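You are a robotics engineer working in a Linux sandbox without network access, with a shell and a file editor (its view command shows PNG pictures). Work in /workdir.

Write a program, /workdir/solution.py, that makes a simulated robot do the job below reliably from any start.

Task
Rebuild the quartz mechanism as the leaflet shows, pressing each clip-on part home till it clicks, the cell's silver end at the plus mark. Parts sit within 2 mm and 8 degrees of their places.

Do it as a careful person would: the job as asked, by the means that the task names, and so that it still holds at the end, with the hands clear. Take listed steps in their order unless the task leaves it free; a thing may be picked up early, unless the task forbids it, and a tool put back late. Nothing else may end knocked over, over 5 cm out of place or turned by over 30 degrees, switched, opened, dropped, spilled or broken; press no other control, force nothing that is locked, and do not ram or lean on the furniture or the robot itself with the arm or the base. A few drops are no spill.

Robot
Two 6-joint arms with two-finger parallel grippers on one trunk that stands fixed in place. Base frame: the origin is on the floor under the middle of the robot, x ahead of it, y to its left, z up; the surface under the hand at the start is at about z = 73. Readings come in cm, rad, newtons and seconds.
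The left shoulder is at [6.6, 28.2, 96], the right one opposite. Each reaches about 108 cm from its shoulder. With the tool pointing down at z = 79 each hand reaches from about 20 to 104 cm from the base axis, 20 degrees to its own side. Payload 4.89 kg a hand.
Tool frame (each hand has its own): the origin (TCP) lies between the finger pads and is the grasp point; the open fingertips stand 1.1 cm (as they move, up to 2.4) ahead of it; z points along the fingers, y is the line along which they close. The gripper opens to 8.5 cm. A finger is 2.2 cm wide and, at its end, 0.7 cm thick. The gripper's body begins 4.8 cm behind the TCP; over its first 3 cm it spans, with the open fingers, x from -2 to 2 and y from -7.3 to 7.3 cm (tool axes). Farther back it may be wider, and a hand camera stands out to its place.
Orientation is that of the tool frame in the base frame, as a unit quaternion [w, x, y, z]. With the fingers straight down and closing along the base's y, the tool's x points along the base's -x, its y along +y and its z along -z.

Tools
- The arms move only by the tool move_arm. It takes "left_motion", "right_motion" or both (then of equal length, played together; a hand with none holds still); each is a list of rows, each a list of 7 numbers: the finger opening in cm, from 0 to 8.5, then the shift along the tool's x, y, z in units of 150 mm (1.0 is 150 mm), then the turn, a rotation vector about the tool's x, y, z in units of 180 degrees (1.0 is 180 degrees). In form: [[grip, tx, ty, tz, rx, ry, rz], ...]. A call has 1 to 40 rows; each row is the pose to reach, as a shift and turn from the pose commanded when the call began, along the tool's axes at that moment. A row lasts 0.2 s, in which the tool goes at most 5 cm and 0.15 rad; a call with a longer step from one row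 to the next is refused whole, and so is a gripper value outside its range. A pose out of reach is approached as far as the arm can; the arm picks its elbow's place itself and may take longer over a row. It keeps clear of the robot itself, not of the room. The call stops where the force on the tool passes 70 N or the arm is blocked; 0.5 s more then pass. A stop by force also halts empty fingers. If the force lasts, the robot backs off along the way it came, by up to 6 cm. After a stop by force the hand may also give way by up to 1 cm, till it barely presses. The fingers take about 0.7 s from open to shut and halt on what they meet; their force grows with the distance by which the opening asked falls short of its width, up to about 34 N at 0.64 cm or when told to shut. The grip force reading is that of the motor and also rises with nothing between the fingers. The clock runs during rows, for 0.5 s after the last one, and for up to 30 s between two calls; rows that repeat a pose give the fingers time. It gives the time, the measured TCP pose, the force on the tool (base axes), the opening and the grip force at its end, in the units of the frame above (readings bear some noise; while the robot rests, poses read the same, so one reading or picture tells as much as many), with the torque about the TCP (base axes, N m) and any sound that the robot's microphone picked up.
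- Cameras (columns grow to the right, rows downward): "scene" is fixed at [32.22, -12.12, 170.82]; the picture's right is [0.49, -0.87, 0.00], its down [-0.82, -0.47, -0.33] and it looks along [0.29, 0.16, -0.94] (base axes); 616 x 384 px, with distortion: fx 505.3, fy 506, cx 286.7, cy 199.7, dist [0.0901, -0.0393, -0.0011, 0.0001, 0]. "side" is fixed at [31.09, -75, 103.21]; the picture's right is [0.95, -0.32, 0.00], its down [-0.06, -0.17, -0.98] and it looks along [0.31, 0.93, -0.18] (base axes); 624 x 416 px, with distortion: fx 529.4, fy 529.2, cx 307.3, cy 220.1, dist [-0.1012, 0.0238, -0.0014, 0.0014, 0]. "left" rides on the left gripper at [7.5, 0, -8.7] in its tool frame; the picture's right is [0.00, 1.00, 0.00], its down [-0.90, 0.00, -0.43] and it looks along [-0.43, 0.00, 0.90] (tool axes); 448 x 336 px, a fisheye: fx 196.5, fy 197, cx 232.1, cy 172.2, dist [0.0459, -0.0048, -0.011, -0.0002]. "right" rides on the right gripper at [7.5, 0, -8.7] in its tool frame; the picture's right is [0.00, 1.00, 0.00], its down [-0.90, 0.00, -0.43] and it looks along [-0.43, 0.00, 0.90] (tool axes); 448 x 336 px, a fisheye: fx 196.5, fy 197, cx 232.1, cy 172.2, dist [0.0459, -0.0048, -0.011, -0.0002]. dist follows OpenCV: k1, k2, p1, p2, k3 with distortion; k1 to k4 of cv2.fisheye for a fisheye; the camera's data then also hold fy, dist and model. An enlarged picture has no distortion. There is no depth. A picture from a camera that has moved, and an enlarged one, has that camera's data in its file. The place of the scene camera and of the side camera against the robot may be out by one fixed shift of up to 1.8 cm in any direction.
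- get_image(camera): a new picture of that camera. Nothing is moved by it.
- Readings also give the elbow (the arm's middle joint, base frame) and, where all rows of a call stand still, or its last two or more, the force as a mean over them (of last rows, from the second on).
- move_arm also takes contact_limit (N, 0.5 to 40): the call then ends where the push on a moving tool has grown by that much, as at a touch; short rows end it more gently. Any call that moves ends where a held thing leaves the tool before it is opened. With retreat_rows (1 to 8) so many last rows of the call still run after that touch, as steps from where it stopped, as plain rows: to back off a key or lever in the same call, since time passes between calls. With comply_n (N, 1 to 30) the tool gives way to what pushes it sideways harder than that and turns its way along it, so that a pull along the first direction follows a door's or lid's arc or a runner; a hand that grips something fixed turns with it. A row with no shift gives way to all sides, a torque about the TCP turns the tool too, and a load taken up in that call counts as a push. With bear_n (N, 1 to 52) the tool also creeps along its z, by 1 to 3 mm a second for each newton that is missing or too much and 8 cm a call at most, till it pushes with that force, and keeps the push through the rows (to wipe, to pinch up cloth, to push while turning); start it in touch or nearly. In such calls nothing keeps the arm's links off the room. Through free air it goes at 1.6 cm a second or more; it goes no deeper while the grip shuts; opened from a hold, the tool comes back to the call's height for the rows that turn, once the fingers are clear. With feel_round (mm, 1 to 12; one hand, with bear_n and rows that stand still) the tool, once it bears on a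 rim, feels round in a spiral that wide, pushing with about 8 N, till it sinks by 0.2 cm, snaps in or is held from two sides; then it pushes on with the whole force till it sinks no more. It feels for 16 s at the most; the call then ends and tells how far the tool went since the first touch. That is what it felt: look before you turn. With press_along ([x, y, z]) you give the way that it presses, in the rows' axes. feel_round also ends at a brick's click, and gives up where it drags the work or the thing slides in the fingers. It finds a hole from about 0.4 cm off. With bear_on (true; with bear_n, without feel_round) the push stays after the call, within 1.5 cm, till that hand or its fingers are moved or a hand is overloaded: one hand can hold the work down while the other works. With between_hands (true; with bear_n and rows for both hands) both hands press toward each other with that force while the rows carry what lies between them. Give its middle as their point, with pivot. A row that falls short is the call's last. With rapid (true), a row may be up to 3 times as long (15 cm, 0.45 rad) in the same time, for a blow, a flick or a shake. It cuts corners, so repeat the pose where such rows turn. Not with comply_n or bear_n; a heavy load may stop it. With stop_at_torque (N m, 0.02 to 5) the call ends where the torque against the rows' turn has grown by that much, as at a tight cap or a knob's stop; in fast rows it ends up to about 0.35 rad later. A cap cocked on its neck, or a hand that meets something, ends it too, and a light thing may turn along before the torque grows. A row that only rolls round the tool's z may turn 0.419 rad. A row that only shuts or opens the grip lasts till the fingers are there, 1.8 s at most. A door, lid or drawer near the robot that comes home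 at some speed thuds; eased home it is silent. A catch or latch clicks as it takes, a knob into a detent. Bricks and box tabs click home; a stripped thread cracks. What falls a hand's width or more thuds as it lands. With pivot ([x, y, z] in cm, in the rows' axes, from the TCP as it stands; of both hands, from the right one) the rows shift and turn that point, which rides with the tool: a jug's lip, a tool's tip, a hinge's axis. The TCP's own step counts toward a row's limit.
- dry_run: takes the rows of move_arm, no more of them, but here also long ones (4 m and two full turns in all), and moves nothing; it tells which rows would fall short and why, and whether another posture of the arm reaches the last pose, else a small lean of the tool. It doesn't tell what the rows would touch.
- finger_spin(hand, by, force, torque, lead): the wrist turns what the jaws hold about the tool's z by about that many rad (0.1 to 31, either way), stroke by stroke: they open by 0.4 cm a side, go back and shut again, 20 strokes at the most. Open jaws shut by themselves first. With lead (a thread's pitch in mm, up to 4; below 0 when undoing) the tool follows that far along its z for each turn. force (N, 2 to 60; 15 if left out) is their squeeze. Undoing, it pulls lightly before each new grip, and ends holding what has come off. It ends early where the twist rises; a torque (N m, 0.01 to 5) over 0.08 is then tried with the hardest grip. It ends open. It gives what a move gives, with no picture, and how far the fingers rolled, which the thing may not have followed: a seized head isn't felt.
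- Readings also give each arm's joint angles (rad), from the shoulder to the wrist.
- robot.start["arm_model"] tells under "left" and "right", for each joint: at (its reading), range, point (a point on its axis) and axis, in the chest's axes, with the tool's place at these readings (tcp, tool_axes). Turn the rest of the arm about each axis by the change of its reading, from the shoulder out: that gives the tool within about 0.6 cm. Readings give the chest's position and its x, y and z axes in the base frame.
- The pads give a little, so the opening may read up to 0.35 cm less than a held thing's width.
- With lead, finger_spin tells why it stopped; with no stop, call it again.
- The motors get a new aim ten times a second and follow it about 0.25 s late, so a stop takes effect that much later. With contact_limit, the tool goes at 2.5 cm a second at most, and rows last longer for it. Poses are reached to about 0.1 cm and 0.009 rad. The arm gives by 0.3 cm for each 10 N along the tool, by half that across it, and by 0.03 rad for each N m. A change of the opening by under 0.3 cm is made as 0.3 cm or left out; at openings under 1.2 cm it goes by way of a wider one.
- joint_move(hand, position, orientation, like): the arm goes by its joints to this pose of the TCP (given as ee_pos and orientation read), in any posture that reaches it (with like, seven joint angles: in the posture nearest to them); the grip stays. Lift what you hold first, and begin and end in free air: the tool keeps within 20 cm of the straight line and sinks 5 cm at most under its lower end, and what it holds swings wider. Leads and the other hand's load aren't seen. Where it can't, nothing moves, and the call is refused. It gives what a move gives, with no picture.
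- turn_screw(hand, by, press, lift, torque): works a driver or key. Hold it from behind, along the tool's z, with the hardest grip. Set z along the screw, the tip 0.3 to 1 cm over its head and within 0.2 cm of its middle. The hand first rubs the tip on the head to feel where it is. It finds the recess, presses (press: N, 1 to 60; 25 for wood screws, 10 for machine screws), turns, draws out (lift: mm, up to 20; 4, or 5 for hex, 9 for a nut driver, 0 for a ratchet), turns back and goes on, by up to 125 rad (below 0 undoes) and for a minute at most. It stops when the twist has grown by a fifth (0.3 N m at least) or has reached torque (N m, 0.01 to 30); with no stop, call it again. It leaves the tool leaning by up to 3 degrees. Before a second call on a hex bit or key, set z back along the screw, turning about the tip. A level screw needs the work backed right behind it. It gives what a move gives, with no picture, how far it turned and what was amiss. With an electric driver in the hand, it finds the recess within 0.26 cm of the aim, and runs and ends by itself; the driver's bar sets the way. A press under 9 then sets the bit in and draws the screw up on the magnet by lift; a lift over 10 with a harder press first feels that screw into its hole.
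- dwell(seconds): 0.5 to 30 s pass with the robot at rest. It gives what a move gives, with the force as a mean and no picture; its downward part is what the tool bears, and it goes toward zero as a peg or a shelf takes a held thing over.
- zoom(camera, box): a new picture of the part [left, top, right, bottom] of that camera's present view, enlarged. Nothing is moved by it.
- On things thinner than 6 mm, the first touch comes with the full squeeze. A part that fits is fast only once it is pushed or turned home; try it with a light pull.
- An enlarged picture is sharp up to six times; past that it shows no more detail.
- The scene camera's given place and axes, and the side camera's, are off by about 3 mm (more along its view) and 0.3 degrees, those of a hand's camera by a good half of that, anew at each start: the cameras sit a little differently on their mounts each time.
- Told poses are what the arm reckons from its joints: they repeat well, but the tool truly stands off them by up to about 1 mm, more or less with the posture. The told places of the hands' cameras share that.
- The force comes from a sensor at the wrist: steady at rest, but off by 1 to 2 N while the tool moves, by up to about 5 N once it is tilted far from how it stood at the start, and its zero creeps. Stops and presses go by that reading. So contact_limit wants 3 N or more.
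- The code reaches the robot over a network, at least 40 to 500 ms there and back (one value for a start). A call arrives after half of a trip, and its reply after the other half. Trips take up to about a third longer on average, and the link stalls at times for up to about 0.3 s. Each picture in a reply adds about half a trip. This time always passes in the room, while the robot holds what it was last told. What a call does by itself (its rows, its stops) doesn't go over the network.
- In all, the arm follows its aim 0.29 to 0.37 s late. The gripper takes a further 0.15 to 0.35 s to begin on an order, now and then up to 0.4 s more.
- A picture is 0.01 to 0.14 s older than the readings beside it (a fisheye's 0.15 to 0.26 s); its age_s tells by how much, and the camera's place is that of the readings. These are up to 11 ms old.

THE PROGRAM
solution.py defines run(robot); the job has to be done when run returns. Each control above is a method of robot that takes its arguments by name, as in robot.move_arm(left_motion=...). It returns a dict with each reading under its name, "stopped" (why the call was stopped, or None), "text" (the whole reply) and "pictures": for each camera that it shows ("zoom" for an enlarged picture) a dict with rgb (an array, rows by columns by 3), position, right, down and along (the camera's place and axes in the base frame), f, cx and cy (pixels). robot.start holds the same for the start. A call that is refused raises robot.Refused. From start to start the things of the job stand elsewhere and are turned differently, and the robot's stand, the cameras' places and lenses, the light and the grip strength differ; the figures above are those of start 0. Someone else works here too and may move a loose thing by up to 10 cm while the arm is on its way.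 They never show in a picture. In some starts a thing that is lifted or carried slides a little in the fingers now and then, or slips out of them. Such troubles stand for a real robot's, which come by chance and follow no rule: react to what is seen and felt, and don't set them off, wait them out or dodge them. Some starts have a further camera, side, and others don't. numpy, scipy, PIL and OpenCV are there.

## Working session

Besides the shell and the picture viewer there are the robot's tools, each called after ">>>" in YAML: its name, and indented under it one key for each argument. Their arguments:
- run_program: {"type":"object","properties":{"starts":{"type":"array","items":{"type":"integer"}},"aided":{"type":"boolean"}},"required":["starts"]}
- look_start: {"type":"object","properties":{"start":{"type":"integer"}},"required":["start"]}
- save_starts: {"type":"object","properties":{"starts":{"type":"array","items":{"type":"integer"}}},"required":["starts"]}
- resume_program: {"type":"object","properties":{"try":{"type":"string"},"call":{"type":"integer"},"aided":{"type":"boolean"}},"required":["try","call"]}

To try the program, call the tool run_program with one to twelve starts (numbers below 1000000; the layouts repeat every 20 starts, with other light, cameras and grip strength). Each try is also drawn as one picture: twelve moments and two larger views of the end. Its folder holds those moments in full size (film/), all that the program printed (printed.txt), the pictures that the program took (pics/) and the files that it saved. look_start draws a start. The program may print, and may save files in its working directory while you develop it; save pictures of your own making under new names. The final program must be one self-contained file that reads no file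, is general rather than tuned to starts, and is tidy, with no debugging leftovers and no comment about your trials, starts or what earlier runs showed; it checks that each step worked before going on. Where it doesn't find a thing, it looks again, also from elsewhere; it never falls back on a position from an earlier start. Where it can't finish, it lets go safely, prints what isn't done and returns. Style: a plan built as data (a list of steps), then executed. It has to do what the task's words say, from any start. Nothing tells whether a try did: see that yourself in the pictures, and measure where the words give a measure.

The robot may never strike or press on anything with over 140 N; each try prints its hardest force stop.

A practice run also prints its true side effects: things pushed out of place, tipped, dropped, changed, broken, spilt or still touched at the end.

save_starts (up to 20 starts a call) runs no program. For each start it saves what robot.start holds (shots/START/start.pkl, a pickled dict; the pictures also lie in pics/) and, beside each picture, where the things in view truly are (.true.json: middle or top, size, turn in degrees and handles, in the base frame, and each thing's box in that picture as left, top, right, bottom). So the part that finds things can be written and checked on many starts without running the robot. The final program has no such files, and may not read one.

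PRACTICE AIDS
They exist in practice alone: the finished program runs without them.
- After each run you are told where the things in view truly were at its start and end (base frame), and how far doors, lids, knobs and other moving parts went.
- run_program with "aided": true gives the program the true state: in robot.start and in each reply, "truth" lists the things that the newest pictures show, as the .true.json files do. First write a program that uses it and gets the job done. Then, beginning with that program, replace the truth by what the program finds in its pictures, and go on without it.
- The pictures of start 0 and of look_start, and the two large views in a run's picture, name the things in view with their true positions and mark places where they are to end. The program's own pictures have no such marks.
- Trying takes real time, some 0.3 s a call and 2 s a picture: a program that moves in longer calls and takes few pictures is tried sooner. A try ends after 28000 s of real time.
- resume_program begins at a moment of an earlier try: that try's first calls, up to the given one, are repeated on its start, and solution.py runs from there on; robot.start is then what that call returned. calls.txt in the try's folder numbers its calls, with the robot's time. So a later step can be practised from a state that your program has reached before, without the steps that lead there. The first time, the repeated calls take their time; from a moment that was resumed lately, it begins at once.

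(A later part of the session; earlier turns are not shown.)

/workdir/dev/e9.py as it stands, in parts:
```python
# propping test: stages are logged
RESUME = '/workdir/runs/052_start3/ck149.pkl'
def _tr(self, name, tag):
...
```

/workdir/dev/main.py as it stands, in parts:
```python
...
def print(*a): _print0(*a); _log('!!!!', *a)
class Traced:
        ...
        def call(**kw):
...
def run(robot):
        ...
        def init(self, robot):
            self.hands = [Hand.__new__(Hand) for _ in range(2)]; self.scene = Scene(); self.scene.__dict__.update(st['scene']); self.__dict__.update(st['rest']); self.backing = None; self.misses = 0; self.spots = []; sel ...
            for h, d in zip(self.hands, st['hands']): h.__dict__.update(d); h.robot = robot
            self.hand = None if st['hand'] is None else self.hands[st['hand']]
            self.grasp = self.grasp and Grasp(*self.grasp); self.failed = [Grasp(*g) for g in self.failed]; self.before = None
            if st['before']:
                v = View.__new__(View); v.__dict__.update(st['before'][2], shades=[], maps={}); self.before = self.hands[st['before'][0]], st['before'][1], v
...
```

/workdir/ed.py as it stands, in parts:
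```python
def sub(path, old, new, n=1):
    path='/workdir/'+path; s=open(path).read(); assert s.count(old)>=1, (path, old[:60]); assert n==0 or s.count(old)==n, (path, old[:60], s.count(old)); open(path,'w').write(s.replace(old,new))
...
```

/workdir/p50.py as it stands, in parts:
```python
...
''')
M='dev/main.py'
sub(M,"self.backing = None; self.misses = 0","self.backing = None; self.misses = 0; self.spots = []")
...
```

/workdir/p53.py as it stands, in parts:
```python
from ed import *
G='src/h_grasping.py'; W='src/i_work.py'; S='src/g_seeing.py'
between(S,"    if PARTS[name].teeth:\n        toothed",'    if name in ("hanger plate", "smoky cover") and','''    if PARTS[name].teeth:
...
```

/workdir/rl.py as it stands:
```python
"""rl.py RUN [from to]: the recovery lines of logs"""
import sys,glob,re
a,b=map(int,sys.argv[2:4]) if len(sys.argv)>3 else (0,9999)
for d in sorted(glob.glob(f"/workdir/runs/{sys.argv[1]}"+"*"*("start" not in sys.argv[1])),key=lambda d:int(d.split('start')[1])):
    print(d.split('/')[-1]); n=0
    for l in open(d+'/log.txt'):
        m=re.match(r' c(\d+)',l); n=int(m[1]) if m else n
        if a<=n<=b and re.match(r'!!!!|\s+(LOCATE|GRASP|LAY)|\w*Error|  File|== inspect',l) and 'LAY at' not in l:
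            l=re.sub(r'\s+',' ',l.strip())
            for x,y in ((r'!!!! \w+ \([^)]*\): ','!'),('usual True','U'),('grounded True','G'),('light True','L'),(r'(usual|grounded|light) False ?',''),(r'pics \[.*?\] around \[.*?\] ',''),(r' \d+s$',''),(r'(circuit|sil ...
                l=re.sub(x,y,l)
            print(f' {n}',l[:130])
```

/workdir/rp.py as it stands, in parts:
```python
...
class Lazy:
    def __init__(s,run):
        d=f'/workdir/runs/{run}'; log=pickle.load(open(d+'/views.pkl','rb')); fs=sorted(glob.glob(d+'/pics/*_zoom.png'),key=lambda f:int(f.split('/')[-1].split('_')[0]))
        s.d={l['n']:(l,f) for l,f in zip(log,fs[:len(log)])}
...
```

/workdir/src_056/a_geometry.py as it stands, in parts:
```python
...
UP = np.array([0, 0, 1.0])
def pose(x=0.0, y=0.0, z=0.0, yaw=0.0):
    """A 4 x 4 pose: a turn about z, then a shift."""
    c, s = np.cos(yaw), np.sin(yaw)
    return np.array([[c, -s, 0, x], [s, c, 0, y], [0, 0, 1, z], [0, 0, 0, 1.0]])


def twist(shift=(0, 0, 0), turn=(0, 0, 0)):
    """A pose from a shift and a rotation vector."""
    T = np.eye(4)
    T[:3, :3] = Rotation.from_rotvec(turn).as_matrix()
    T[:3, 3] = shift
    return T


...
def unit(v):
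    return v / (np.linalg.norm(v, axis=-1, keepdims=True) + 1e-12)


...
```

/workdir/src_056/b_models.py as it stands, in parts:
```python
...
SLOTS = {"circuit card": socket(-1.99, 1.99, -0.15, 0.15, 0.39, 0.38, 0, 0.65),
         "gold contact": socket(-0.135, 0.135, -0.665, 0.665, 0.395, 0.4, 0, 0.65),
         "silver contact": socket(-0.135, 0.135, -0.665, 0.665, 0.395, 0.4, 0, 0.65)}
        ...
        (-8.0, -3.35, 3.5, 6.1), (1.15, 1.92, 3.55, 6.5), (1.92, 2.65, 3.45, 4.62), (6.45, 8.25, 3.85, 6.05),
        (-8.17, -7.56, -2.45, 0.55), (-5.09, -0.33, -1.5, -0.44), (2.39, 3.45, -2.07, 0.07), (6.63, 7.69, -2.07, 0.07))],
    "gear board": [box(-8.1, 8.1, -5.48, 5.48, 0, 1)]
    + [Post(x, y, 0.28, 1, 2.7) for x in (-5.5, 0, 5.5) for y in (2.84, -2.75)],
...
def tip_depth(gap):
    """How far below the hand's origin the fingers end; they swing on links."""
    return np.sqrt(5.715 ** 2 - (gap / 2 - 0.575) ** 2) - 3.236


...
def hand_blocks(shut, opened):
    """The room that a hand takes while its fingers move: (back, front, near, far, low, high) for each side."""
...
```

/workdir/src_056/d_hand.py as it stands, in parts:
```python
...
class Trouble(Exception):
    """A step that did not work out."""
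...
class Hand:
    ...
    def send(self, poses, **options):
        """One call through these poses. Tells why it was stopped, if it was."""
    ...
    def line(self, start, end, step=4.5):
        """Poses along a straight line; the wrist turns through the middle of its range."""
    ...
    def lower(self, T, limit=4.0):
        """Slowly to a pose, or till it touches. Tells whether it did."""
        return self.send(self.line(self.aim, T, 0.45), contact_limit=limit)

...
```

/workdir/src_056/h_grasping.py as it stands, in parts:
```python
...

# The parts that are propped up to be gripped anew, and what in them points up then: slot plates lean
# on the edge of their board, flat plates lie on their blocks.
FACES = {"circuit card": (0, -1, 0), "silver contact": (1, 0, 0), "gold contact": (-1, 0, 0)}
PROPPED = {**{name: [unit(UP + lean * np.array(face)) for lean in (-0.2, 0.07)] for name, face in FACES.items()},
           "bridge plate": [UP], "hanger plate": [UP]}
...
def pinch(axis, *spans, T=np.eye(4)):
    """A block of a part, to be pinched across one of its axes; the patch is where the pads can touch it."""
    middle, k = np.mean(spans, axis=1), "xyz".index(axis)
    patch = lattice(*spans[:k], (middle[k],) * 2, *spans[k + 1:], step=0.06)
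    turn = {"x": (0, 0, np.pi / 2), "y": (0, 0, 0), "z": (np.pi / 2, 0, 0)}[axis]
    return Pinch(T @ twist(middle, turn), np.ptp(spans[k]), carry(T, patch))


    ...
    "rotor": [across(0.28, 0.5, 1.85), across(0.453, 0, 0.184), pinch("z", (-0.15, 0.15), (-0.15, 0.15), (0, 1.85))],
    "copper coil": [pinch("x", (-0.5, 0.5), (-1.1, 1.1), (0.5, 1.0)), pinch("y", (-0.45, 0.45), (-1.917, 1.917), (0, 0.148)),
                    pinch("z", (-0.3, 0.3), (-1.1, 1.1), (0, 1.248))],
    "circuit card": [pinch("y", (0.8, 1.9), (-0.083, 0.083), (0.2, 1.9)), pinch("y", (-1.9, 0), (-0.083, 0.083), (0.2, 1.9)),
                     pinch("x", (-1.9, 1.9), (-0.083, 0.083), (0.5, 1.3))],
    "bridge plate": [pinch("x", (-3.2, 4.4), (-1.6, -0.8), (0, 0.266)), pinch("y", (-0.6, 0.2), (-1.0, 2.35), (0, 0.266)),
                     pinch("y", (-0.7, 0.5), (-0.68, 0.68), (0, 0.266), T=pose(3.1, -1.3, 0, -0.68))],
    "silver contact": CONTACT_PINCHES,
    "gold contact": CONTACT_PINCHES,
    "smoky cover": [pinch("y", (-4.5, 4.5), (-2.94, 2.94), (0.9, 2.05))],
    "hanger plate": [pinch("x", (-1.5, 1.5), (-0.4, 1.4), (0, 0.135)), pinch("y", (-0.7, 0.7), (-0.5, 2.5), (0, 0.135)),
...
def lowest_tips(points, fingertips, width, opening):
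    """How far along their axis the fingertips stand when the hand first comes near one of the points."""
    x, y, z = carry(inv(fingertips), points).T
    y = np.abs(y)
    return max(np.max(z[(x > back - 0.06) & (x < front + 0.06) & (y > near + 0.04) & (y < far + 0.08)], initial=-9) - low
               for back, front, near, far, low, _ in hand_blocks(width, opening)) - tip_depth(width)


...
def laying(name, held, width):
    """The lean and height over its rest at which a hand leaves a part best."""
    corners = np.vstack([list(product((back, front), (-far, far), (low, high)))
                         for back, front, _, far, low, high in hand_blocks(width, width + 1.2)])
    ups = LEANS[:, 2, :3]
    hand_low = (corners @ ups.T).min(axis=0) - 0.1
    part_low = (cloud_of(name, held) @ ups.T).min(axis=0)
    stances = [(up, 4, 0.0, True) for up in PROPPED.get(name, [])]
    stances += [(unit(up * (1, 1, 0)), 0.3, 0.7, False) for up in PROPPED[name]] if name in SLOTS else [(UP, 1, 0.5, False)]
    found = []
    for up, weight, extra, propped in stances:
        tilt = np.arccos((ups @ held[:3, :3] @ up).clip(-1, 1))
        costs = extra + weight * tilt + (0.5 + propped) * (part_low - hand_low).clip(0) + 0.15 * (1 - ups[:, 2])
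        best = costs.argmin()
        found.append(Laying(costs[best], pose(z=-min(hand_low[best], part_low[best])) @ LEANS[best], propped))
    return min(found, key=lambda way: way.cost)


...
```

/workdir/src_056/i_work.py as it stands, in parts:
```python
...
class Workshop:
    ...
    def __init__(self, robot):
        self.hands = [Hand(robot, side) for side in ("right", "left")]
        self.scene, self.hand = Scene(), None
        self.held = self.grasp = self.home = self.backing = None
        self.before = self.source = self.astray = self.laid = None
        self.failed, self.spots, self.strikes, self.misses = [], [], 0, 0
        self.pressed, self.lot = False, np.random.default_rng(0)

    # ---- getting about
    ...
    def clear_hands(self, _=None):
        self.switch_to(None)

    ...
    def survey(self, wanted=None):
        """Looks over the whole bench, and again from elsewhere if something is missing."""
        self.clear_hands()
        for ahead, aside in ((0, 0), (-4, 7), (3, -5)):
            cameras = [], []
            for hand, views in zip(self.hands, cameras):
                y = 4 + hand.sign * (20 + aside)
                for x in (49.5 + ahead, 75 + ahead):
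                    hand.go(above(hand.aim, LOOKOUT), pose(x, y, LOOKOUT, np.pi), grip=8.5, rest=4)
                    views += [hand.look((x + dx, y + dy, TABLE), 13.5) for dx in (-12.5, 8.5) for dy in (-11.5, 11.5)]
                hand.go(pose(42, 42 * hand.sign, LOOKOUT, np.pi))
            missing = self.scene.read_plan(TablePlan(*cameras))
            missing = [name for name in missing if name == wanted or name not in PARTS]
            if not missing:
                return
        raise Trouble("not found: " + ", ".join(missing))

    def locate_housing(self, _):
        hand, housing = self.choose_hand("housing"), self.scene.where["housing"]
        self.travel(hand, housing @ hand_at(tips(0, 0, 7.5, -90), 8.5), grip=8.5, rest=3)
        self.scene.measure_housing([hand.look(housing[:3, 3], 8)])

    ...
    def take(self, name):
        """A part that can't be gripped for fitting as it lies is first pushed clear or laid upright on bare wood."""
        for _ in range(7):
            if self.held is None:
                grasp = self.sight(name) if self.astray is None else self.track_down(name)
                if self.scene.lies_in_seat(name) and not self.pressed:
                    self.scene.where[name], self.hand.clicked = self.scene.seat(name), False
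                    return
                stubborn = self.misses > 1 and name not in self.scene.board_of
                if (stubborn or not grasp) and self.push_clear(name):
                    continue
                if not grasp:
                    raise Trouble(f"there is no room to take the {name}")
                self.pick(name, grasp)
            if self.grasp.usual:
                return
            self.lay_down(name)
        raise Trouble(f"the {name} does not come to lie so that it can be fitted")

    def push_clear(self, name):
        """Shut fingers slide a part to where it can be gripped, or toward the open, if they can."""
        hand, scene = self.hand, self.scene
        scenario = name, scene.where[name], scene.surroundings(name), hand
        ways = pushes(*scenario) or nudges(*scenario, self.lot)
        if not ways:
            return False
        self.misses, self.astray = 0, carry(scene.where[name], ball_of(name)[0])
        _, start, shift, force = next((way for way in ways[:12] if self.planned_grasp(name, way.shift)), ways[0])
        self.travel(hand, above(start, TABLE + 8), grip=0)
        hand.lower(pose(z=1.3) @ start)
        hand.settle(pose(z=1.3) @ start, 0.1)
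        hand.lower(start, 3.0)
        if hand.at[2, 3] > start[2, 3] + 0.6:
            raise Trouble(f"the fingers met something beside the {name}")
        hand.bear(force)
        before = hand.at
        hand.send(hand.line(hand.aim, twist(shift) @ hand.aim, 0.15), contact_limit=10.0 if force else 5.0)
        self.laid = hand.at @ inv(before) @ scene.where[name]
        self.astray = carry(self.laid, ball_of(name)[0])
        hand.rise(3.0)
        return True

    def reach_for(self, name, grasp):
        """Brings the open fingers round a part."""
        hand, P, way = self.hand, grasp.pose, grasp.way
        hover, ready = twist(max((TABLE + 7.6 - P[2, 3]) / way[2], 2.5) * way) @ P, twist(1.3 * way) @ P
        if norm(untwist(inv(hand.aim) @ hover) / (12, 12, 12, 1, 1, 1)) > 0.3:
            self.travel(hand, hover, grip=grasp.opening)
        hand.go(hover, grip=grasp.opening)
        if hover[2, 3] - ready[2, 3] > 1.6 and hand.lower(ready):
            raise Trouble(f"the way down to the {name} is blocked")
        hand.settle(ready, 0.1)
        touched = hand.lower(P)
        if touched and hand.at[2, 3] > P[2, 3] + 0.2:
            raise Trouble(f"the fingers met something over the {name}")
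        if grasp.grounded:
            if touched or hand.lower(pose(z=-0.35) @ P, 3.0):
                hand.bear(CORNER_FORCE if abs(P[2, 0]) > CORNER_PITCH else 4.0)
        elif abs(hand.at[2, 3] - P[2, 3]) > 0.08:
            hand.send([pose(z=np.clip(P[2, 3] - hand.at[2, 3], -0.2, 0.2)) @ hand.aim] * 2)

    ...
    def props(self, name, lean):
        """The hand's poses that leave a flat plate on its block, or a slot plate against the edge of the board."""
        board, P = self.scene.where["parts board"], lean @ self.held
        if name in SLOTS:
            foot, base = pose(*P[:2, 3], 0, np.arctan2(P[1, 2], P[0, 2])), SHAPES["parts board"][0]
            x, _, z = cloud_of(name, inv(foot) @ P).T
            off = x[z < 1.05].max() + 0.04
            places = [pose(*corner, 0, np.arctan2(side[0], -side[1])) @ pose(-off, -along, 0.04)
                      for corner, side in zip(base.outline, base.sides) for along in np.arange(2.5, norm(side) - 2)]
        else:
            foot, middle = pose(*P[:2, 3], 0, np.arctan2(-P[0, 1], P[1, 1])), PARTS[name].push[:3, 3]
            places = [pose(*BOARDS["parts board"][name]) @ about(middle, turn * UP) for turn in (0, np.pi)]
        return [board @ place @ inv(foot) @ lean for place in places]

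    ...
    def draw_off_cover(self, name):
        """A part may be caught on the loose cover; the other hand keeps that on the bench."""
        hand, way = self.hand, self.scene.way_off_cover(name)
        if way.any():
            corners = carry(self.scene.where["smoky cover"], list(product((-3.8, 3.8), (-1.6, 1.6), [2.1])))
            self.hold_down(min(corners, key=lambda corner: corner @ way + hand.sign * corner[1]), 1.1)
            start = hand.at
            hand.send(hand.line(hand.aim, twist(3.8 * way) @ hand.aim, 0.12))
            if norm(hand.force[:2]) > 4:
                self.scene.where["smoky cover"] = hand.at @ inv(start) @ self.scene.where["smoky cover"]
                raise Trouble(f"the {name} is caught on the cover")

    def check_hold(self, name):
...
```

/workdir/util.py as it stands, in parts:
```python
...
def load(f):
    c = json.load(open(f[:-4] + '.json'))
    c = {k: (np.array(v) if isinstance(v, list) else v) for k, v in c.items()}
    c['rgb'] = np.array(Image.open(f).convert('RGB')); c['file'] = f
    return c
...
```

```bash
cd /workdir && for s in 15 35; do awk '/^== take white gear/{n++} n==1||n==2' runs/055_start$s/log.txt | grep -E '^ c|^==|!!!!|GRASP|LOCATE' | cut -c1-170 | head -34; echo; done; awk '/^== take white gear/{n++} n>=1' runs/034_start35/log.txt | grep -E '^ c|^==|!!!!' | cut -c1-150 | head -30
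```

```text
== take white gear c126 t238 rss 325 real 317
 c127 t243 r n16 g8.50  -> [45.25, 3.76, 109.04] gap 8.53 F [0.16, 0.33, 0.15] 
 c129 t248 r n16 g3.00  -> [36.21, 4.66, 80.66] gap 3.04 F [0.25, 0.72, -0.04] 
 c131 t250 r n1 g1.56  -> [36.21, 4.66, 80.66] gap 1.53 F [-0.4, 0.6, 0.2] 
 c132 t252 r n3 g1.56  -> [36.24, 4.68, 79.3] gap 1.53 F [0.39, 0.65, 0.1] 
 c133 t253 r n3 g1.56 con4.0 -> [36.24, 4.67, 78.01] gap 1.53 F [0.1, 0.7, 0.3] 
 c134 t255 r n2 g0.00  -> [36.25, 4.67, 78.01] gap 0.56 F [0.05, 0.62, 0.49] 
 c135 t257 l n5 g0.00  -> [40.91, 22.96, 92.79] gap 0.0 F [0.9, -0.1, 0.8] 
 c136 t260 l n8 g0.00  -> [40.9, 14.39, 78.51] gap 0.0 F [0.7, 0.4, 0.7] 
 c137 t262 l n4 g0.00 con4.0 -> [40.89, 14.41, 77.34] gap 0.0 F [1.0, -0.6, 2.6] stopped in row 4 (left hand): the force on the tool changed by as much as was asked
 c138 t264 l n7 g0.00  -> [40.9, 14.41, 77.18] gap 0.0 F [-3.75, -1.12, 32.3] 
 c139 t271 r n32 g0.00  -> [33.21, 5.08, 78.15] gap 0.56 F [22.6, 25.0, -0.6] 
!!!! take (white gear): the white gear is caught on the cover
== recover white gear c139 t271 
 c140 t273 l n5 g0.00  -> [40.87, 23.03, 90.74] gap 0.0 F [0.5, -0.3, 0.9] 
 c141 t275 l n6 g0.00  -> [42.16, 41.98, 102.99] gap 0.0 F [0.2, -0.4, 0.7] 
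 c142 t277 r n2 g0.96  -> [32.53, 4.32, 78.05] gap 0.99 F [0.2, 0.5, 0.11] 
 c143 t280 r n6 g0.96  -> [32.54, 4.34, 83.43] gap 0.99 F [0.2, 0.6, -0.3] 
== take white gear c143 t280 rss 325 real 360
 c144 t284 r n16 g8.50  -> [45.22, 3.76, 108.97] gap 8.53 F [0.16, 0.47, 0.31] 
 c146 t287 r n11 g8.50  -> [36.37, 4.67, 82.75] gap 8.53 F [0.45, 0.33, 0.22] 
 c148 t291 r n12 g8.50  -> [36.36, 4.67, 82.79] gap 8.53 F [0.33, 0.3, 0.34] 
 c150 t295 r n12 g8.50  -> [36.3, 4.67, 82.81] gap 8.53 F [0.59, 0.63, 0.32] 
   LOCATE white gear pics [147, 149, 151] around [36.3  4.7 75.6] sup 0.14 share 0.51 at [34.98  6.01 75.62] tilt 0 TRUE None 12s
 c152 t312 r n18 g8.50  -> [32.74, 4.41, 82.83] gap 8.53 F [0.39, 0.47, 0.27] 
 c154 t316 r n12 g8.50  -> [32.76, 4.44, 82.81] gap 8.53 F [0.6, 0.73, 0.18] 
 c156 t320 r n12 g8.50  -> [32.77, 4.46, 82.78] gap 8.53 F [0.63, 0.38, 0.16] 
   LOCATE white gear pics [153, 155, 157] around [32.7  4.4 74.2] sup 0.89 share 1.0 at [32.54  4.47 73.75] tilt 0 TRUE None 10s
   GRASP white gear merit 3.31 w 0.56 op 1.46 usual True grounded False light False at [32.53  4.47 76.02] head 32 pitch -0 roll -0 lay 0.50 0s
 c158 t335 r n20 g1.46  -> [32.58, 4.5, 83.41] gap 1.44 F [0.8, 0.8, 0.0] 
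 c159 t337 r n2 g1.46  -> [32.52, 4.45, 80.6] gap 1.44 F [0.7, 0.5, 0.7] 
 c160 t338 r n1 g1.46  -> [32.52, 4.44, 80.61] gap 1.44 F [0.49, 0.44, 0.61] 
 c161 t340 r n8 g1.46 con4.0 -> [32.5, 4.45, 77.29] gap 1.44 F [0.6, 0.4, 0.0] 
 c162 t342 r n3 g1.46  -> [32.51, 4.45, 77.3] gap 1.44 F [0.6, 0.54, -0.03] 

== take white gear c124 t228 rss 317 real 313
 c125 t233 r n16 g8.50  -> [45.2, 3.66, 109.02] gap 8.53 F [-0.65, -0.07, -0.32] 
 c127 t237 r n16 g3.00  -> [36.23, 4.62, 80.59] gap 2.96 F [-0.07, 0.45, -0.14] 
 c129 t240 r n1 g1.56  -> [36.32, 4.59, 80.61] gap 1.57 F [-0.5, 0.0, 0.1] 
 c130 t241 r n3 g1.56  -> [36.35, 4.61, 79.29] gap 1.57 F [-0.32, 0.29, -0.02] 
 c131 t243 r n3 g1.56 con4.0 -> [36.35, 4.64, 77.92] gap 1.57 F [-0.5, -0.1, 0.1] 
 c132 t244 r n2 g0.00  -> [36.36, 4.64, 77.92] gap 0.55 F [-0.29, 0.03, -0.01] 
 c133 t246 l n5 g0.00  -> [40.63, 23.36, 92.83] gap 0.0 F [-1.4, 0.4, 0.7] 
 c134 t249 l n8 g0.00  -> [40.55, 14.71, 78.43] gap 0.0 F [-1.2, 0.5, 0.3] 
 c135 t250 l n4 g0.00 con4.0 -> [40.67, 14.75, 77.34] gap 0.0 F [-0.9, -0.6, 0.9] stopped in row 4 (left hand): the force on the tool changed by as much as was asked
 c136 t253 l n7 g0.00  -> [40.7, 14.79, 77.18] gap 0.0 F [-6.23, -0.86, 31.0] 
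 c137 t260 r n32 g0.00  -> [33.2, 4.9, 78.09] gap 0.55 F [19.2, 22.5, 0.1] 
!!!! take (white gear): the white gear is caught on the cover
== recover white gear c137 t260 
 c138 t262 l n5 g0.00  -> [40.65, 23.26, 90.79] gap 0.0 F [-0.9, -0.3, 0.0] 
 c139 t264 l n5 g0.00  -> [42.08, 41.79, 103.17] gap 0.0 F [-0.5, 0.2, -1.2] 
 c140 t266 r n2 g0.95  -> [32.6, 4.23, 77.95] gap 0.99 F [-0.33, 0.45, -0.29] 
 c141 t268 r n6 g0.95  -> [32.56, 4.23, 83.38] gap 0.99 F [-0.3, 0.7, -0.7] 
== take white gear c141 t268 rss 317 real 353
 c142 t273 r n17 g8.50  -> [45.26, 3.71, 108.99] gap 8.47 F [-0.56, 0.21, -0.31] 
 c144 t276 r n11 g8.50  -> [36.38, 4.58, 82.81] gap 8.47 F [-0.44, 0.25, 0.15] 
 c146 t280 r n12 g8.50  -> [36.38, 4.57, 82.77] gap 8.47 F [-0.41, 0.24, 0.17] 
 c148 t284 r n12 g8.50  -> [36.35, 4.58, 82.83] gap 8.47 F [-0.26, 0.08, 0.16] 
   LOCATE white gear pics [145, 147, 149] around [36.4  4.6 75.6] sup 0.18 share 0.85 at [34.17  4.46 75.64] tilt 0 TRUE None 12s
 c150 t301 r n18 g8.50  -> [35.14, 7.72, 82.74] gap 8.47 F [-0.43, 0.11, 0.07] 
 c152 t305 r n12 g8.50  -> [35.14, 7.72, 82.77] gap 8.47 F [-0.37, 0.29, 0.2] 
 c154 t308 r n12 g8.50  -> [35.11, 7.78, 82.82] gap 8.47 F [-0.21, 0.01, -0.13] 
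   LOCATE white gear pics [151, 153, 155] around [35.1  7.8 74.2] sup 0.45 share 0.96 at [34.69  6.19 75.58] tilt 75 TRUE None 11s
 c156 t325 r n18 g8.50  -> [41.13, 6.24, 82.82] gap 8.47 F [-0.61, 0.21, 0.12] 
 c158 t328 r n12 g8.50  -> [41.13, 6.24, 82.79] gap 8.47 F [-0.61, 0.36, -0.01] 
 c160 t332 r n12 g8.50  -> [41.14, 6.25, 82.79] gap 8.47 F [-0.41, 0.43, -0.28] 
   LOCATE white gear pics [157, 159, 161] around [41.1  6.2 74.2] sup 0.42 share 0.88 at [39.42  7.66 73.66] tilt 101 TRUE None 13s
 c162 t350 r n18 g8.50  -> [33.38, 4.37, 82.83] gap 8.47 F [-0.35, 0.28, 0.32] 
 c164 t353 r n12 g8.50  -> [33.39, 4.37, 82.81] gap 8.47 F [-0.29, 0.13, 0.35] 

== take white gear c113 t0
 c114 t200 r n10 g3.00  -> [36.31, 4.64, 80.67] gap 3.04 F [-0.21, 0.5, -0.05] 
 c116 t202 r n1 g1.56  -> [36.32, 4.75, 80.59] gap 1.51 F [-0.2, 0.2, 0.1] 
 c117 t203 r n3 g1.56  -> [36.36, 4.77, 79.18] gap 1.51 F [-0.37, 0.36, 0.3] 
 c118 t205 r n3 g1.56 con4.0 -> [36.34, 4.75, 77.89] gap 1.51 F [-0.3, 0.4, -0.1] 
 c119 t206 r n2 g0.00  -> [36.34, 4.75, 77.89] gap 0.55 F [-0.21, 0.38, 0.13] 
 c120 t208 l n5 g0.00  -> [40.67, 23.28, 92.78] gap 0.0 F [-0.4, 0.0, 0.5] 
 c121 t211 l n8 g0.00  -> [40.62, 14.73, 78.5] gap 0.0 F [-1.9, 0.8, 0.5] 
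 c122 t213 l n4 g0.00 con4.0 -> [40.72, 14.7, 77.36] gap 0.0 F [-1.3, -0.1, 1.9] stopped in row 4 (left hand): the force on the tool changed by as muc
 c123 t214 l n3 g0.00  -> [40.71, 14.68, 77.31] gap 0.0 F [-2.13, -0.05, 6.56] 
 c124 t216 l n3 g0.00  -> [40.73, 14.69, 77.23] gap 0.0 F [-3.05, -0.42, 12.4] 
 c125 t217 l n3 g0.00  -> [40.74, 14.7, 77.21] gap 0.0 F [-4.12, -0.72, 19.42] 
 c126 t218 l n3 g0.00  -> [40.76, 14.7, 77.19] gap 0.0 F [-5.08, 1.11, 28.43] 
 c127 t220 l n3 g0.00  -> [40.78, 14.69, 77.18] gap 0.0 F [-5.91, 1.63, 35.27] 
 c128 t221 r n3 g0.00  -> [36.3, 4.76, 77.91] gap 0.55 F [2.7, -0.13, -0.06] 
 c129 t223 r n3 g0.00  -> [36.22, 4.79, 77.9] gap 0.55 F [4.11, 2.91, -0.02] 
 c130 t224 r n3 g0.00  -> [36.13, 4.81, 77.88] gap 0.55 F [4.07, 3.22, 0.02] 
 c131 t226 r n3 g0.00  -> [36.03, 4.82, 77.91] gap 0.55 F [5.51, 5.75, 0.01] 
 c132 t227 r n3 g0.00  -> [35.89, 4.82, 77.93] gap 0.55 F [6.41, 5.38, -0.14] 
 c133 t229 r n3 g0.00  -> [35.78, 4.83, 77.97] gap 0.55 F [5.37, 5.76, -0.25] 
 c134 t230 r n3 g0.00  -> [35.73, 4.82, 77.96] gap 0.55 F [5.63, 5.42, -0.19] 
 c135 t232 r n3 g0.00  -> [35.58, 4.81, 77.96] gap 0.55 F [6.86, 6.58, -0.07] 
 c136 t233 r n3 g0.00  -> [35.47, 4.84, 78.03] gap 0.55 F [7.23, 7.41, -0.15] 
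 c137 t234 r n3 g0.00  -> [35.38, 4.83, 78.02] gap 0.55 F [7.11, 6.83, 0.01] 
 c138 t236 r n3 g0.00  -> [34.98, 4.54, 77.95] gap 0.55 F [4.72, 5.44, -0.1] 
 c139 t238 r n3 g0.00  -> [34.84, 4.54, 77.96] gap 0.55 F [-0.12, 0.31, -0.17] 
```

```bash
cd /workdir && ls runs/055_start15/pics | sed -n '1,400p' | grep png | awk -F_ '$1>=126 && $1<=158' | tr '\n' ' '; grep -E "smoky|white" runs/055_start15/log.txt | grep -E "LIKELIEST|fit" | head -12 | cut -c1-150; python3 - <<'E'
import json,glob
for f in sorted(glob.glob('/workdir/shots/15/pics/*scene*.true.json')+glob.glob('/workdir/shots/15/*.true.json'))[:1]:
    d=json.load(open(f)); 
    for t in (d['things'] if isinstance(d,dict) else d):
        if t['name'] in('smoky cover','white gear'): print(t)
E
```

```text
128_zoom.png 137_zoom.png 139_zoom.png 140_zoom.png 151_zoom.png 154_zoom.png 156_zoom.png    LIKELIEST white gear 0.67 [36.3  4.7 75. ]
   LIKELIEST smoky cover 0.44 [39.7  9.  74. ]
   fit147 white gear measure pic[130] sup 0.88 at [36.28   4.654 75.002] yaw 0.4 d [-0.    0.03 -0.05] r [0.  0.  0.4]
   fit148 white gear measure pic[130] sup 0.88 at [36.28   4.655 75.001] yaw 0.4 d [-0.    0.02 -0.05] r [ 0.   0.  -1.4]
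   fit149 white gear measure pic[130] sup 0.87 at [36.28   4.654 75.003] yaw 9.4 d [-0.01  0.06 -0.05] r [0.  0.  2.2]
   fit507 white gear measure_held pic[168] sup 0.76 at [39.647  3.515 80.38 ] yaw -89.4 d [ 0.   -0.01 -0.  ] r [-0.  -0.1  0.3]
   fit508 white gear measure_held pic[168] sup 0.54 at [39.527  3.611 80.437] yaw -89.7 d [-0.01 -0.    0.05] r [ 0.   2.  -0.3]
   fit509 white gear measure_held pic[168] sup 0.78 at [39.676  3.496 80.327] yaw -89.3 d [-0.03 -0.   -0.05] r [-0.   0.3  0.1]
   fit510 white gear measure_held pic[170] sup 0.69 at [52.575  4.528 76.784] yaw -89.7 d [-0.   -0.   -0.01] r [-0.   0.   0.1]
   fit511 white gear measure_held pic[170] sup 0.57 at [52.508  4.574 76.836] yaw -89.9 d [-0.01  0.01  0.03] r [ 0.  2. -0.]
   fit512 white gear measure_held pic[170] sup 0.66 at [52.618  4.494 76.702] yaw -89.7 d [-0.05 -0.   -0.08] r [0.  0.8 0.1]
   fit514 white gear is_seated pic[178] sup 0.91 at [52.631  4.504 74.755] yaw -89.8 d [ 0.01  0.01 -0.01] r [ 0.1 -0.1  0.1]
{'name': 'white gear', 'centre': [36.3, 4.7, 75.7], 'size': [2.3, 2.3, 1.6], 'yaw': -86.0, 'tilt': 1, 'foot_top_z': [74.9, 76.5], 'box': [219, 245, 231, 257]}
{'name': 'smoky cover', 'centre': [39.6, 9.1, 74.1], 'size': [10.1, 5.9, 2.2], 'yaw': 97.0, 'tilt': 0, 'foot_top_z': [73.0, 75.2], 'box': [196, 200, 252, 253]}
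```

```bash
cd /workdir && python3 - <<'E'
from PIL import Image
ims=[Image.open(f'runs/055_start15/pics/{n}_zoom.png').convert('RGB') for n in (128,137,139)]
print([i.size for i in ims])
W=Image.new('RGB',(1500,500))
for k,i in enumerate(ims): W.paste(i.resize((500,500)),(500*k,0))
W.save('v/a.png')
E
ls runs/055_start15/pics | grep png | tr '\n' ' ' | cut -c1-900
```

```text
[(448, 448), (448, 448), (448, 448)]
000_left.png 000_right.png 000_scene.png 000_side.png 002_zoom.png 005_zoom.png 007_zoom.png 008_zoom.png 009_zoom.png 011_zoom.png 013_zoom.png 014_zoom.png 015_zoom.png 016_zoom.png 021_zoom.png 022_zoom.png 023_zoom.png 024_zoom.png 026_zoom.png 027_zoom.png 029_zoom.png 030_zoom.png 034_zoom.png 038_zoom.png 040_zoom.png 051_zoom.png 053_zoom.png 056_zoom.png 058_zoom.png 059_zoom.png 072_zoom.png 074_zoom.png 077_zoom.png 086_zoom.png 089_zoom.png 090_zoom.png 098_zoom.png 101_zoom.png 103_zoom.png 111_zoom.png 114_zoom.png 115_zoom.png 123_zoom.png 125_zoom.png 128_zoom.png 137_zoom.png 139_zoom.png 140_zoom.png 151_zoom.png 154_zoom.png 156_zoom.png 173_zoom.png 176_zoom.png 178_zoom.png 180_zoom.png 183_zoom.png 185_zoom.png 187_zoom.png 200_zoom.png 202_zoom.png 203_zoom.png 210_zoom.png 214_zoom.png 216_zoom.png 225_zoom.png 227_zoom.png 228_zoom.png 235_zoom.png 238_zoom.png 2
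```

View /workdir/v/a.png

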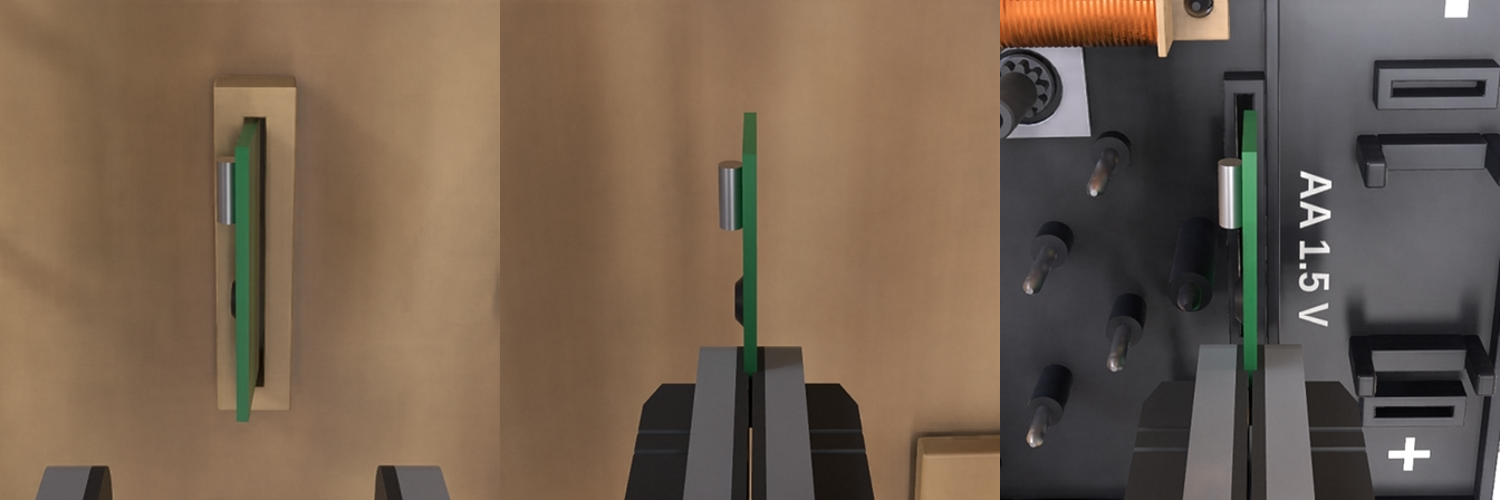

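```bash
cd /workdir && cat > vp.py <<'E'
"""vp.py RUN_startN call...: the zoom pictures of these calls -> v/a.png"""
import sys,pickle,glob
from PIL import Image
d='/workdir/runs/'+sys.argv[1]
ns=[v['n'] for v in pickle.load(open(d+'/views.pkl','rb'))]
fs=sorted(glob.glob(d+'/pics/*_zoom.png'),key=lambda f:int(f.split('/')[-1].split('_')[0]))
want=[int(a) for a in sys.argv[2:]]
W=Image.new('RGB',(480*min(len(want),3),480*((len(want)+2)//3)))
for k,n in enumerate(want): W.paste(Image.open(fs[ns.index(n)]).convert('RGB').resize((480,480),Image.BICUBIC),(480*(k%3),480*(k//3)))
W.save('/workdir/v/a.png')
E
python3 vp.py 055_start15 130 147 155
```

```text
(no output)
```

View /workdir/v/a.png

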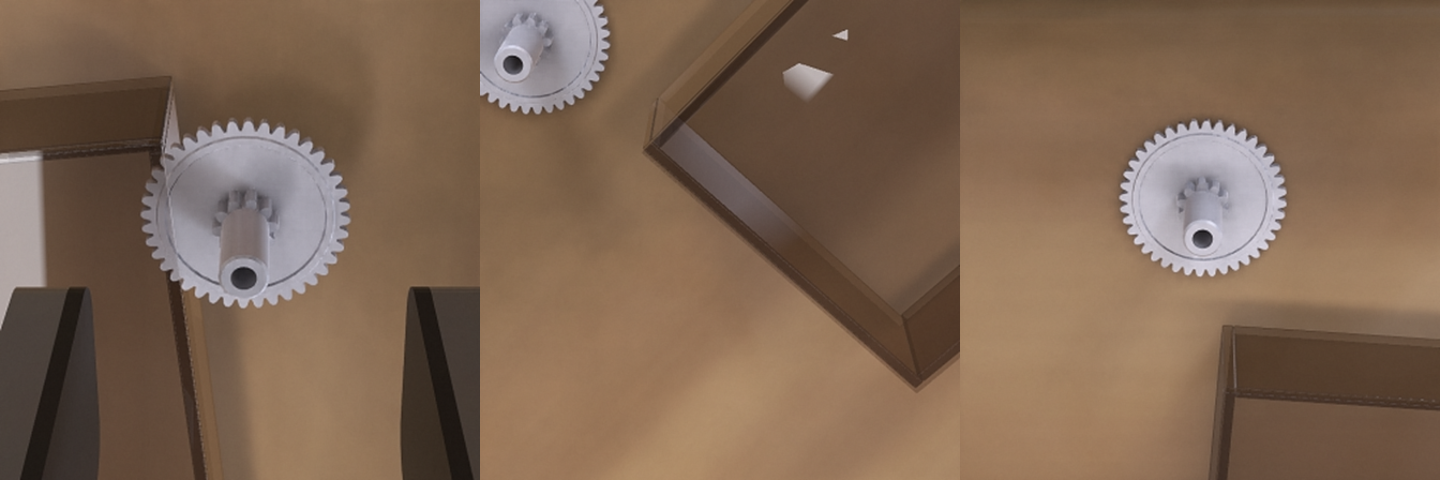

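```bash
cd /workdir && cat runs/05[3-6]_*/printed.txt | grep -v -E "^sim time|rebuilt" | sed -E 's/stopped in row [0-9]+ \((left|right) hand\)//; s/; the commanded.*//; s/(white|yellow|blue|red|green) gear/gear/g; s/(silver|gold) contact/contact/g; s/(left|right) arm/arm/' | cut -c1-90 | sort | uniq -c | sort -rn | head -50; python3 rl.py 056_start83 | head -60; python3 rl.py 056_start84 | head -8
```

```text
     13 take (stator plate): there is no room to take the stator plate
      6 examine (gear): : the held thing left the tool
      4 take (circuit card): : the held thing left the tool
      2 take (gear): the way down to the gear is blocked
      2 take (gear): the gear is caught on the cover
      2 take (gear): the fingers missed the gear
      2 take (gear): : the held thing left the tool
      2 examine (smoky cover): : the held thing left the tool
      1 take (gear): the arm fell short
      1 take (contact): the contact is not in the fingers
      1 take (contact): : the held thing left the tool
      1 take (circuit card): the fingers missed the circuit card
      1 line_up (stator plate): : the held thing left the tool
      1 insert (bridge plate): the bridge plate does not go in
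      1 examine (stator plate): : the held thing left the tool
      1 examine (contact): : the held thing left the tool
      1 examine (circuit card): : the held thing left the tool
      1 Traceback (most recent call last):
      1 Not fitted: stator plate, rotor, copper coil, circuit card, gear, gear, gear, gear, gear, 
      1 Not fitted: circuit card, gear, gear, gear, gear, gear, bridge plate, contact, contact, sm
      1 <run_path>.Trouble: there is no room beside the leaflet
      1   File "solution.py", line 2376, in _run0
      1   File "solution.py", line 2360, in _flatten
      1   File "solution.py", line 2342, in run
      1   File "solution.py", line 1640, in travel
      1   File "<frozen runpy>", line 88, in _run_code
      1   File "<frozen runpy>", line 203, in _run_module_as_main
      1     ~~~~~~~~~~~^^^^^^^^^^^^^^^^^^
      1     try: _run0(robot)
      1     self.travel(h, pose(z=2) @ P); h.go(P, rest=1); self.astray, self.held = carry(h.at @ 
      1     raise Trouble("there is no room beside the leaflet")
      1     if shop.held is not None: _flatten(shop, name, True)
      1          ~~~~~^^^^^^^
      1                               ~~~~~~~~^^^^^^^^^^^^^^^^^^
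056_start83
 53 == inspect c53 t99
 76 == inspect rotor c76 t137
 99 == inspect c99 t175
 112 !stopped in row 16 (right hand): the held thing left the tool
 121 LOC sup 0.87 at [54.1 1.0 72.9] tilt 77 TRUE None
 121 GR m2.16 w 3.80 op 4.70 h -2 p-41 r-0 lay 0.06
 129 LAY cost 0.06 PROP p24 r0 tilt 12 drop 0.00
 130 !stopped in row 7 (right hand): the held thing left the tool
 139 LOC sup 0.95 at [55.9 -4.3 72.9] tilt 77 TRUE None
 139 GR None
 139 GR push 58 (4.5 array([-1.1 -0.3 0.]))
 154 LOC sup 0.98 at [55.9 -4.3 72.9] tilt 77 TRUE None
 154 GR m1.73 w 3.80 op 4.30 G L h -101 p-41 r0 lay 0.66
 164 !missed the 
 172 LOC sup 1.01 at [55.8 -4.3 72.9] tilt 77 TRUE None
 172 GR m1.74 w 3.80 op 4.30 G L h -102 p-41 r0 lay 0.67
 182 GR left_behind False []
 182 LAY cost 0.60 PROP p24 r0 tilt 12 drop 0.36
 197 LOC sup 0.9 at [50.1 0.3 73.0] tilt 77 TRUE None
 197 GR m2.16 w 3.80 op 4.70 h 84 p-41 r0 lay 0.06
 205 !stopped in row 3 (right hand): the held thing left the tool
 214 LOC sup 0.9 at [51.9 1.1 73.0] tilt 77 TRUE None
 214 GR m2.14 w 3.80 op 4.70 h 49 p-41 r0 lay 0.06
 223 LAY cost 0.06 PROP p24 r0 tilt 12 drop 0.00
 224 LAY board shift [-0.02 -0.04 0.] 0.2 pic 225 []
 237 LOC sup 0.87 at [57.5 -18.1 73.7] tilt 27 TRUE None
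 237 GR m4.59 w 0.17 op 2.67 U h -101 p-0 r-0 lay 0.05
 257 == inspect c257 t659
 308 == inspect white gear c308 t740
 332 == inspect yellow gear c332 t780
 353 == inspect blue gear c353 t814
 375 == inspect green gear c375 t849
 397 == inspect red gear c397 t885
 425 == inspect c425 t933
 449 == inspect c449 t969
 473 == inspect c473 t1005
 502 == inspect c502 t1052
 537 == inspect c537 t1108
 564 == inspect c564 t1150
 593 == inspect red cell c593 t1201
 596 !!!! The mechanism is rebuilt.
056_start84
 52 == inspect c52 t95
 75 == inspect rotor c75 t135
 96 == inspect c96 t171
 121 == inspect c121 t214
 143 == inspect white gear c143 t254
 154 !missed the yellow gear
 163 LOC yellow gear sup 0.05 at [31.7 9.9 73.6] tilt 0 TRUE None
```

```bash
cd /workdir && python3 - <<'E'
from ed import sub
w='src/i_work.py'
sub(w,'''        self.pressed, self.lot = False, np.random.default_rng(0)
''','''        self.pressed = self.outdated = False
        self.lot = np.random.default_rng(0)
''')
sub(w,'''        self.clear_hands()
        for ahead, aside in''','''        self.clear_hands()
        self.outdated = False
        for ahead, aside in''')
sub(w,'''    def locate_housing(self, _):''','''    def surprise(self, words):
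        """Trouble that calls for a new survey, since the bench is not as it was seen."""
        self.outdated = True
        return Trouble(words)

    def locate_housing(self, _):''')
sub(w,'''        for _ in range(7):
            if self.held is None:
''','''        if self.outdated:
            self.survey()
        for _ in range(7):
            if self.held is None:
''')
sub(w,'''        hand.lower(pose(z=1.3) @ start)
        hand.settle''','''        if hand.lower(pose(z=1.3) @ start):
            raise self.surprise(f"the way down beside the {name} is blocked")
        hand.settle''')
sub(w,'''            raise Trouble(f"the way down to the {name} is blocked")''','''            raise self.surprise(f"the way down to the {name} is blocked")''')
sub(w,'''            start = hand.at
            hand.send(hand.line(hand.aim, twist(3.8 * way) @ hand.aim, 0.12))
            if norm(hand.force[:2]) > 4:
                self.scene.where["smoky cover"] = hand.at @ inv(start) @ self.scene.where["smoky cover"]
                raise Trouble(f"the {name} is caught on the cover")
''','''            hand.send(hand.line(hand.aim, twist(3.8 * way) @ hand.aim, 0.12))
            if norm(hand.force[:2]) > 4:
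                self.astray = self.laid = None
                raise self.surprise(f"the {name} is caught on the cover")
''')
h='src/h_grasping.py'
sub(h,'''# The parts that are propped up to be gripped anew, and what in them points up then: slot plates lean
# on the edge of their board, flat plates lie on their blocks.
FACES = {"circuit card": (0, -1, 0), "silver contact": (1, 0, 0), "gold contact": (-1, 0, 0)}
''','''# The way in which each slot plate's raised face looks.
FACES = {"circuit card": (0, -1, 0), "silver contact": (1, 0, 0), "gold contact": (-1, 0, 0)}
# The parts that are propped up to be gripped anew, and what in them points up then: slot plates lean
# on the edge of their board, flat plates lie on their blocks.
''')
sub(h,'''    "copper coil": [pinch("x", (-0.5, 0.5), (-1.1, 1.1), (0.5, 1.0)), pinch("y", (-0.45, 0.45), (-1.917, 1.917), (0, 0.148)),
                    pinch("z", (-0.3, 0.3), (-1.1, 1.1), (0, 1.248))],
    "circuit card": [pinch("y", (0.8, 1.9), (-0.083, 0.083), (0.2, 1.9)), pinch("y", (-1.9, 0), (-0.083, 0.083), (0.2, 1.9)),
                     pinch("x", (-1.9, 1.9), (-0.083, 0.083), (0.5, 1.3))],
    "bridge plate": [pinch("x", (-3.2, 4.4), (-1.6, -0.8), (0, 0.266)), pinch("y", (-0.6, 0.2), (-1.0, 2.35), (0, 0.266)),
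''','''    "copper coil": [pinch("x", (-0.5, 0.5), (-1.1, 1.1), (0.5, 1.0)),
                    pinch("y", (-0.45, 0.45), (-1.917, 1.917), (0, 0.148)),
                    pinch("z", (-0.3, 0.3), (-1.1, 1.1), (0, 1.248))],
    "circuit card": [pinch("y", (0.8, 1.9), (-0.083, 0.083), (0.2, 1.9)),
                     pinch("y", (-1.9, 0), (-0.083, 0.083), (0.2, 1.9)),
                     pinch("x", (-1.9, 1.9), (-0.083, 0.083), (0.5, 1.3))],
    "bridge plate": [pinch("x", (-3.2, 4.4), (-1.6, -0.8), (0, 0.266)),
                     pinch("y", (-0.6, 0.2), (-1.0, 2.35), (0, 0.266)),
''')
sub(h,'''    y = np.abs(y)
    return max(np.max(z[(x > back - 0.06) & (x < front + 0.06) & (y > near + 0.04) & (y < far + 0.08)], initial=-9) - low
               for back, front, near, far, low, _ in hand_blocks(width, opening)) - tip_depth(width)
''','''    y, levels = np.abs(y), []
    for back, front, near, far, low, _ in hand_blocks(width, opening):
        under = (x > back - 0.06) & (x < front + 0.06) & (y > near + 0.04) & (y < far + 0.08)
        levels.append(np.max(z[under], initial=-9) - low)
    return max(levels) - tip_depth(width)
''')
sub(h,'''    stances += [(unit(up * (1, 1, 0)), 0.3, 0.7, False) for up in PROPPED[name]] if name in SLOTS else [(UP, 1, 0.5, False)]
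''','''    if name in SLOTS:
        stances += [(unit(up * (1, 1, 0)), 0.3, 0.7, False) for up in PROPPED[name]]
    else:
        stances.append((UP, 1, 0.5, False))
''')
sub('src/b_models.py','''        (-8.17, -7.56, -2.45, 0.55), (-5.09, -0.33, -1.5, -0.44), (2.39, 3.45, -2.07, 0.07), (6.63, 7.69, -2.07, 0.07))],''','''        (-8.17, -7.56, -2.45, 0.55), (-5.09, -0.33, -1.5, -0.44), (2.39, 3.45, -2.07, 0.07),
        (6.63, 7.69, -2.07, 0.07))],''')
sub('dev/main.py','self.pressed = False','self.pressed = self.outdated = False')
E
awk 'length>120 {print FILENAME": "FNR": "length}' src/*.py; python3 build.py main
```

```text
2414 lines
```

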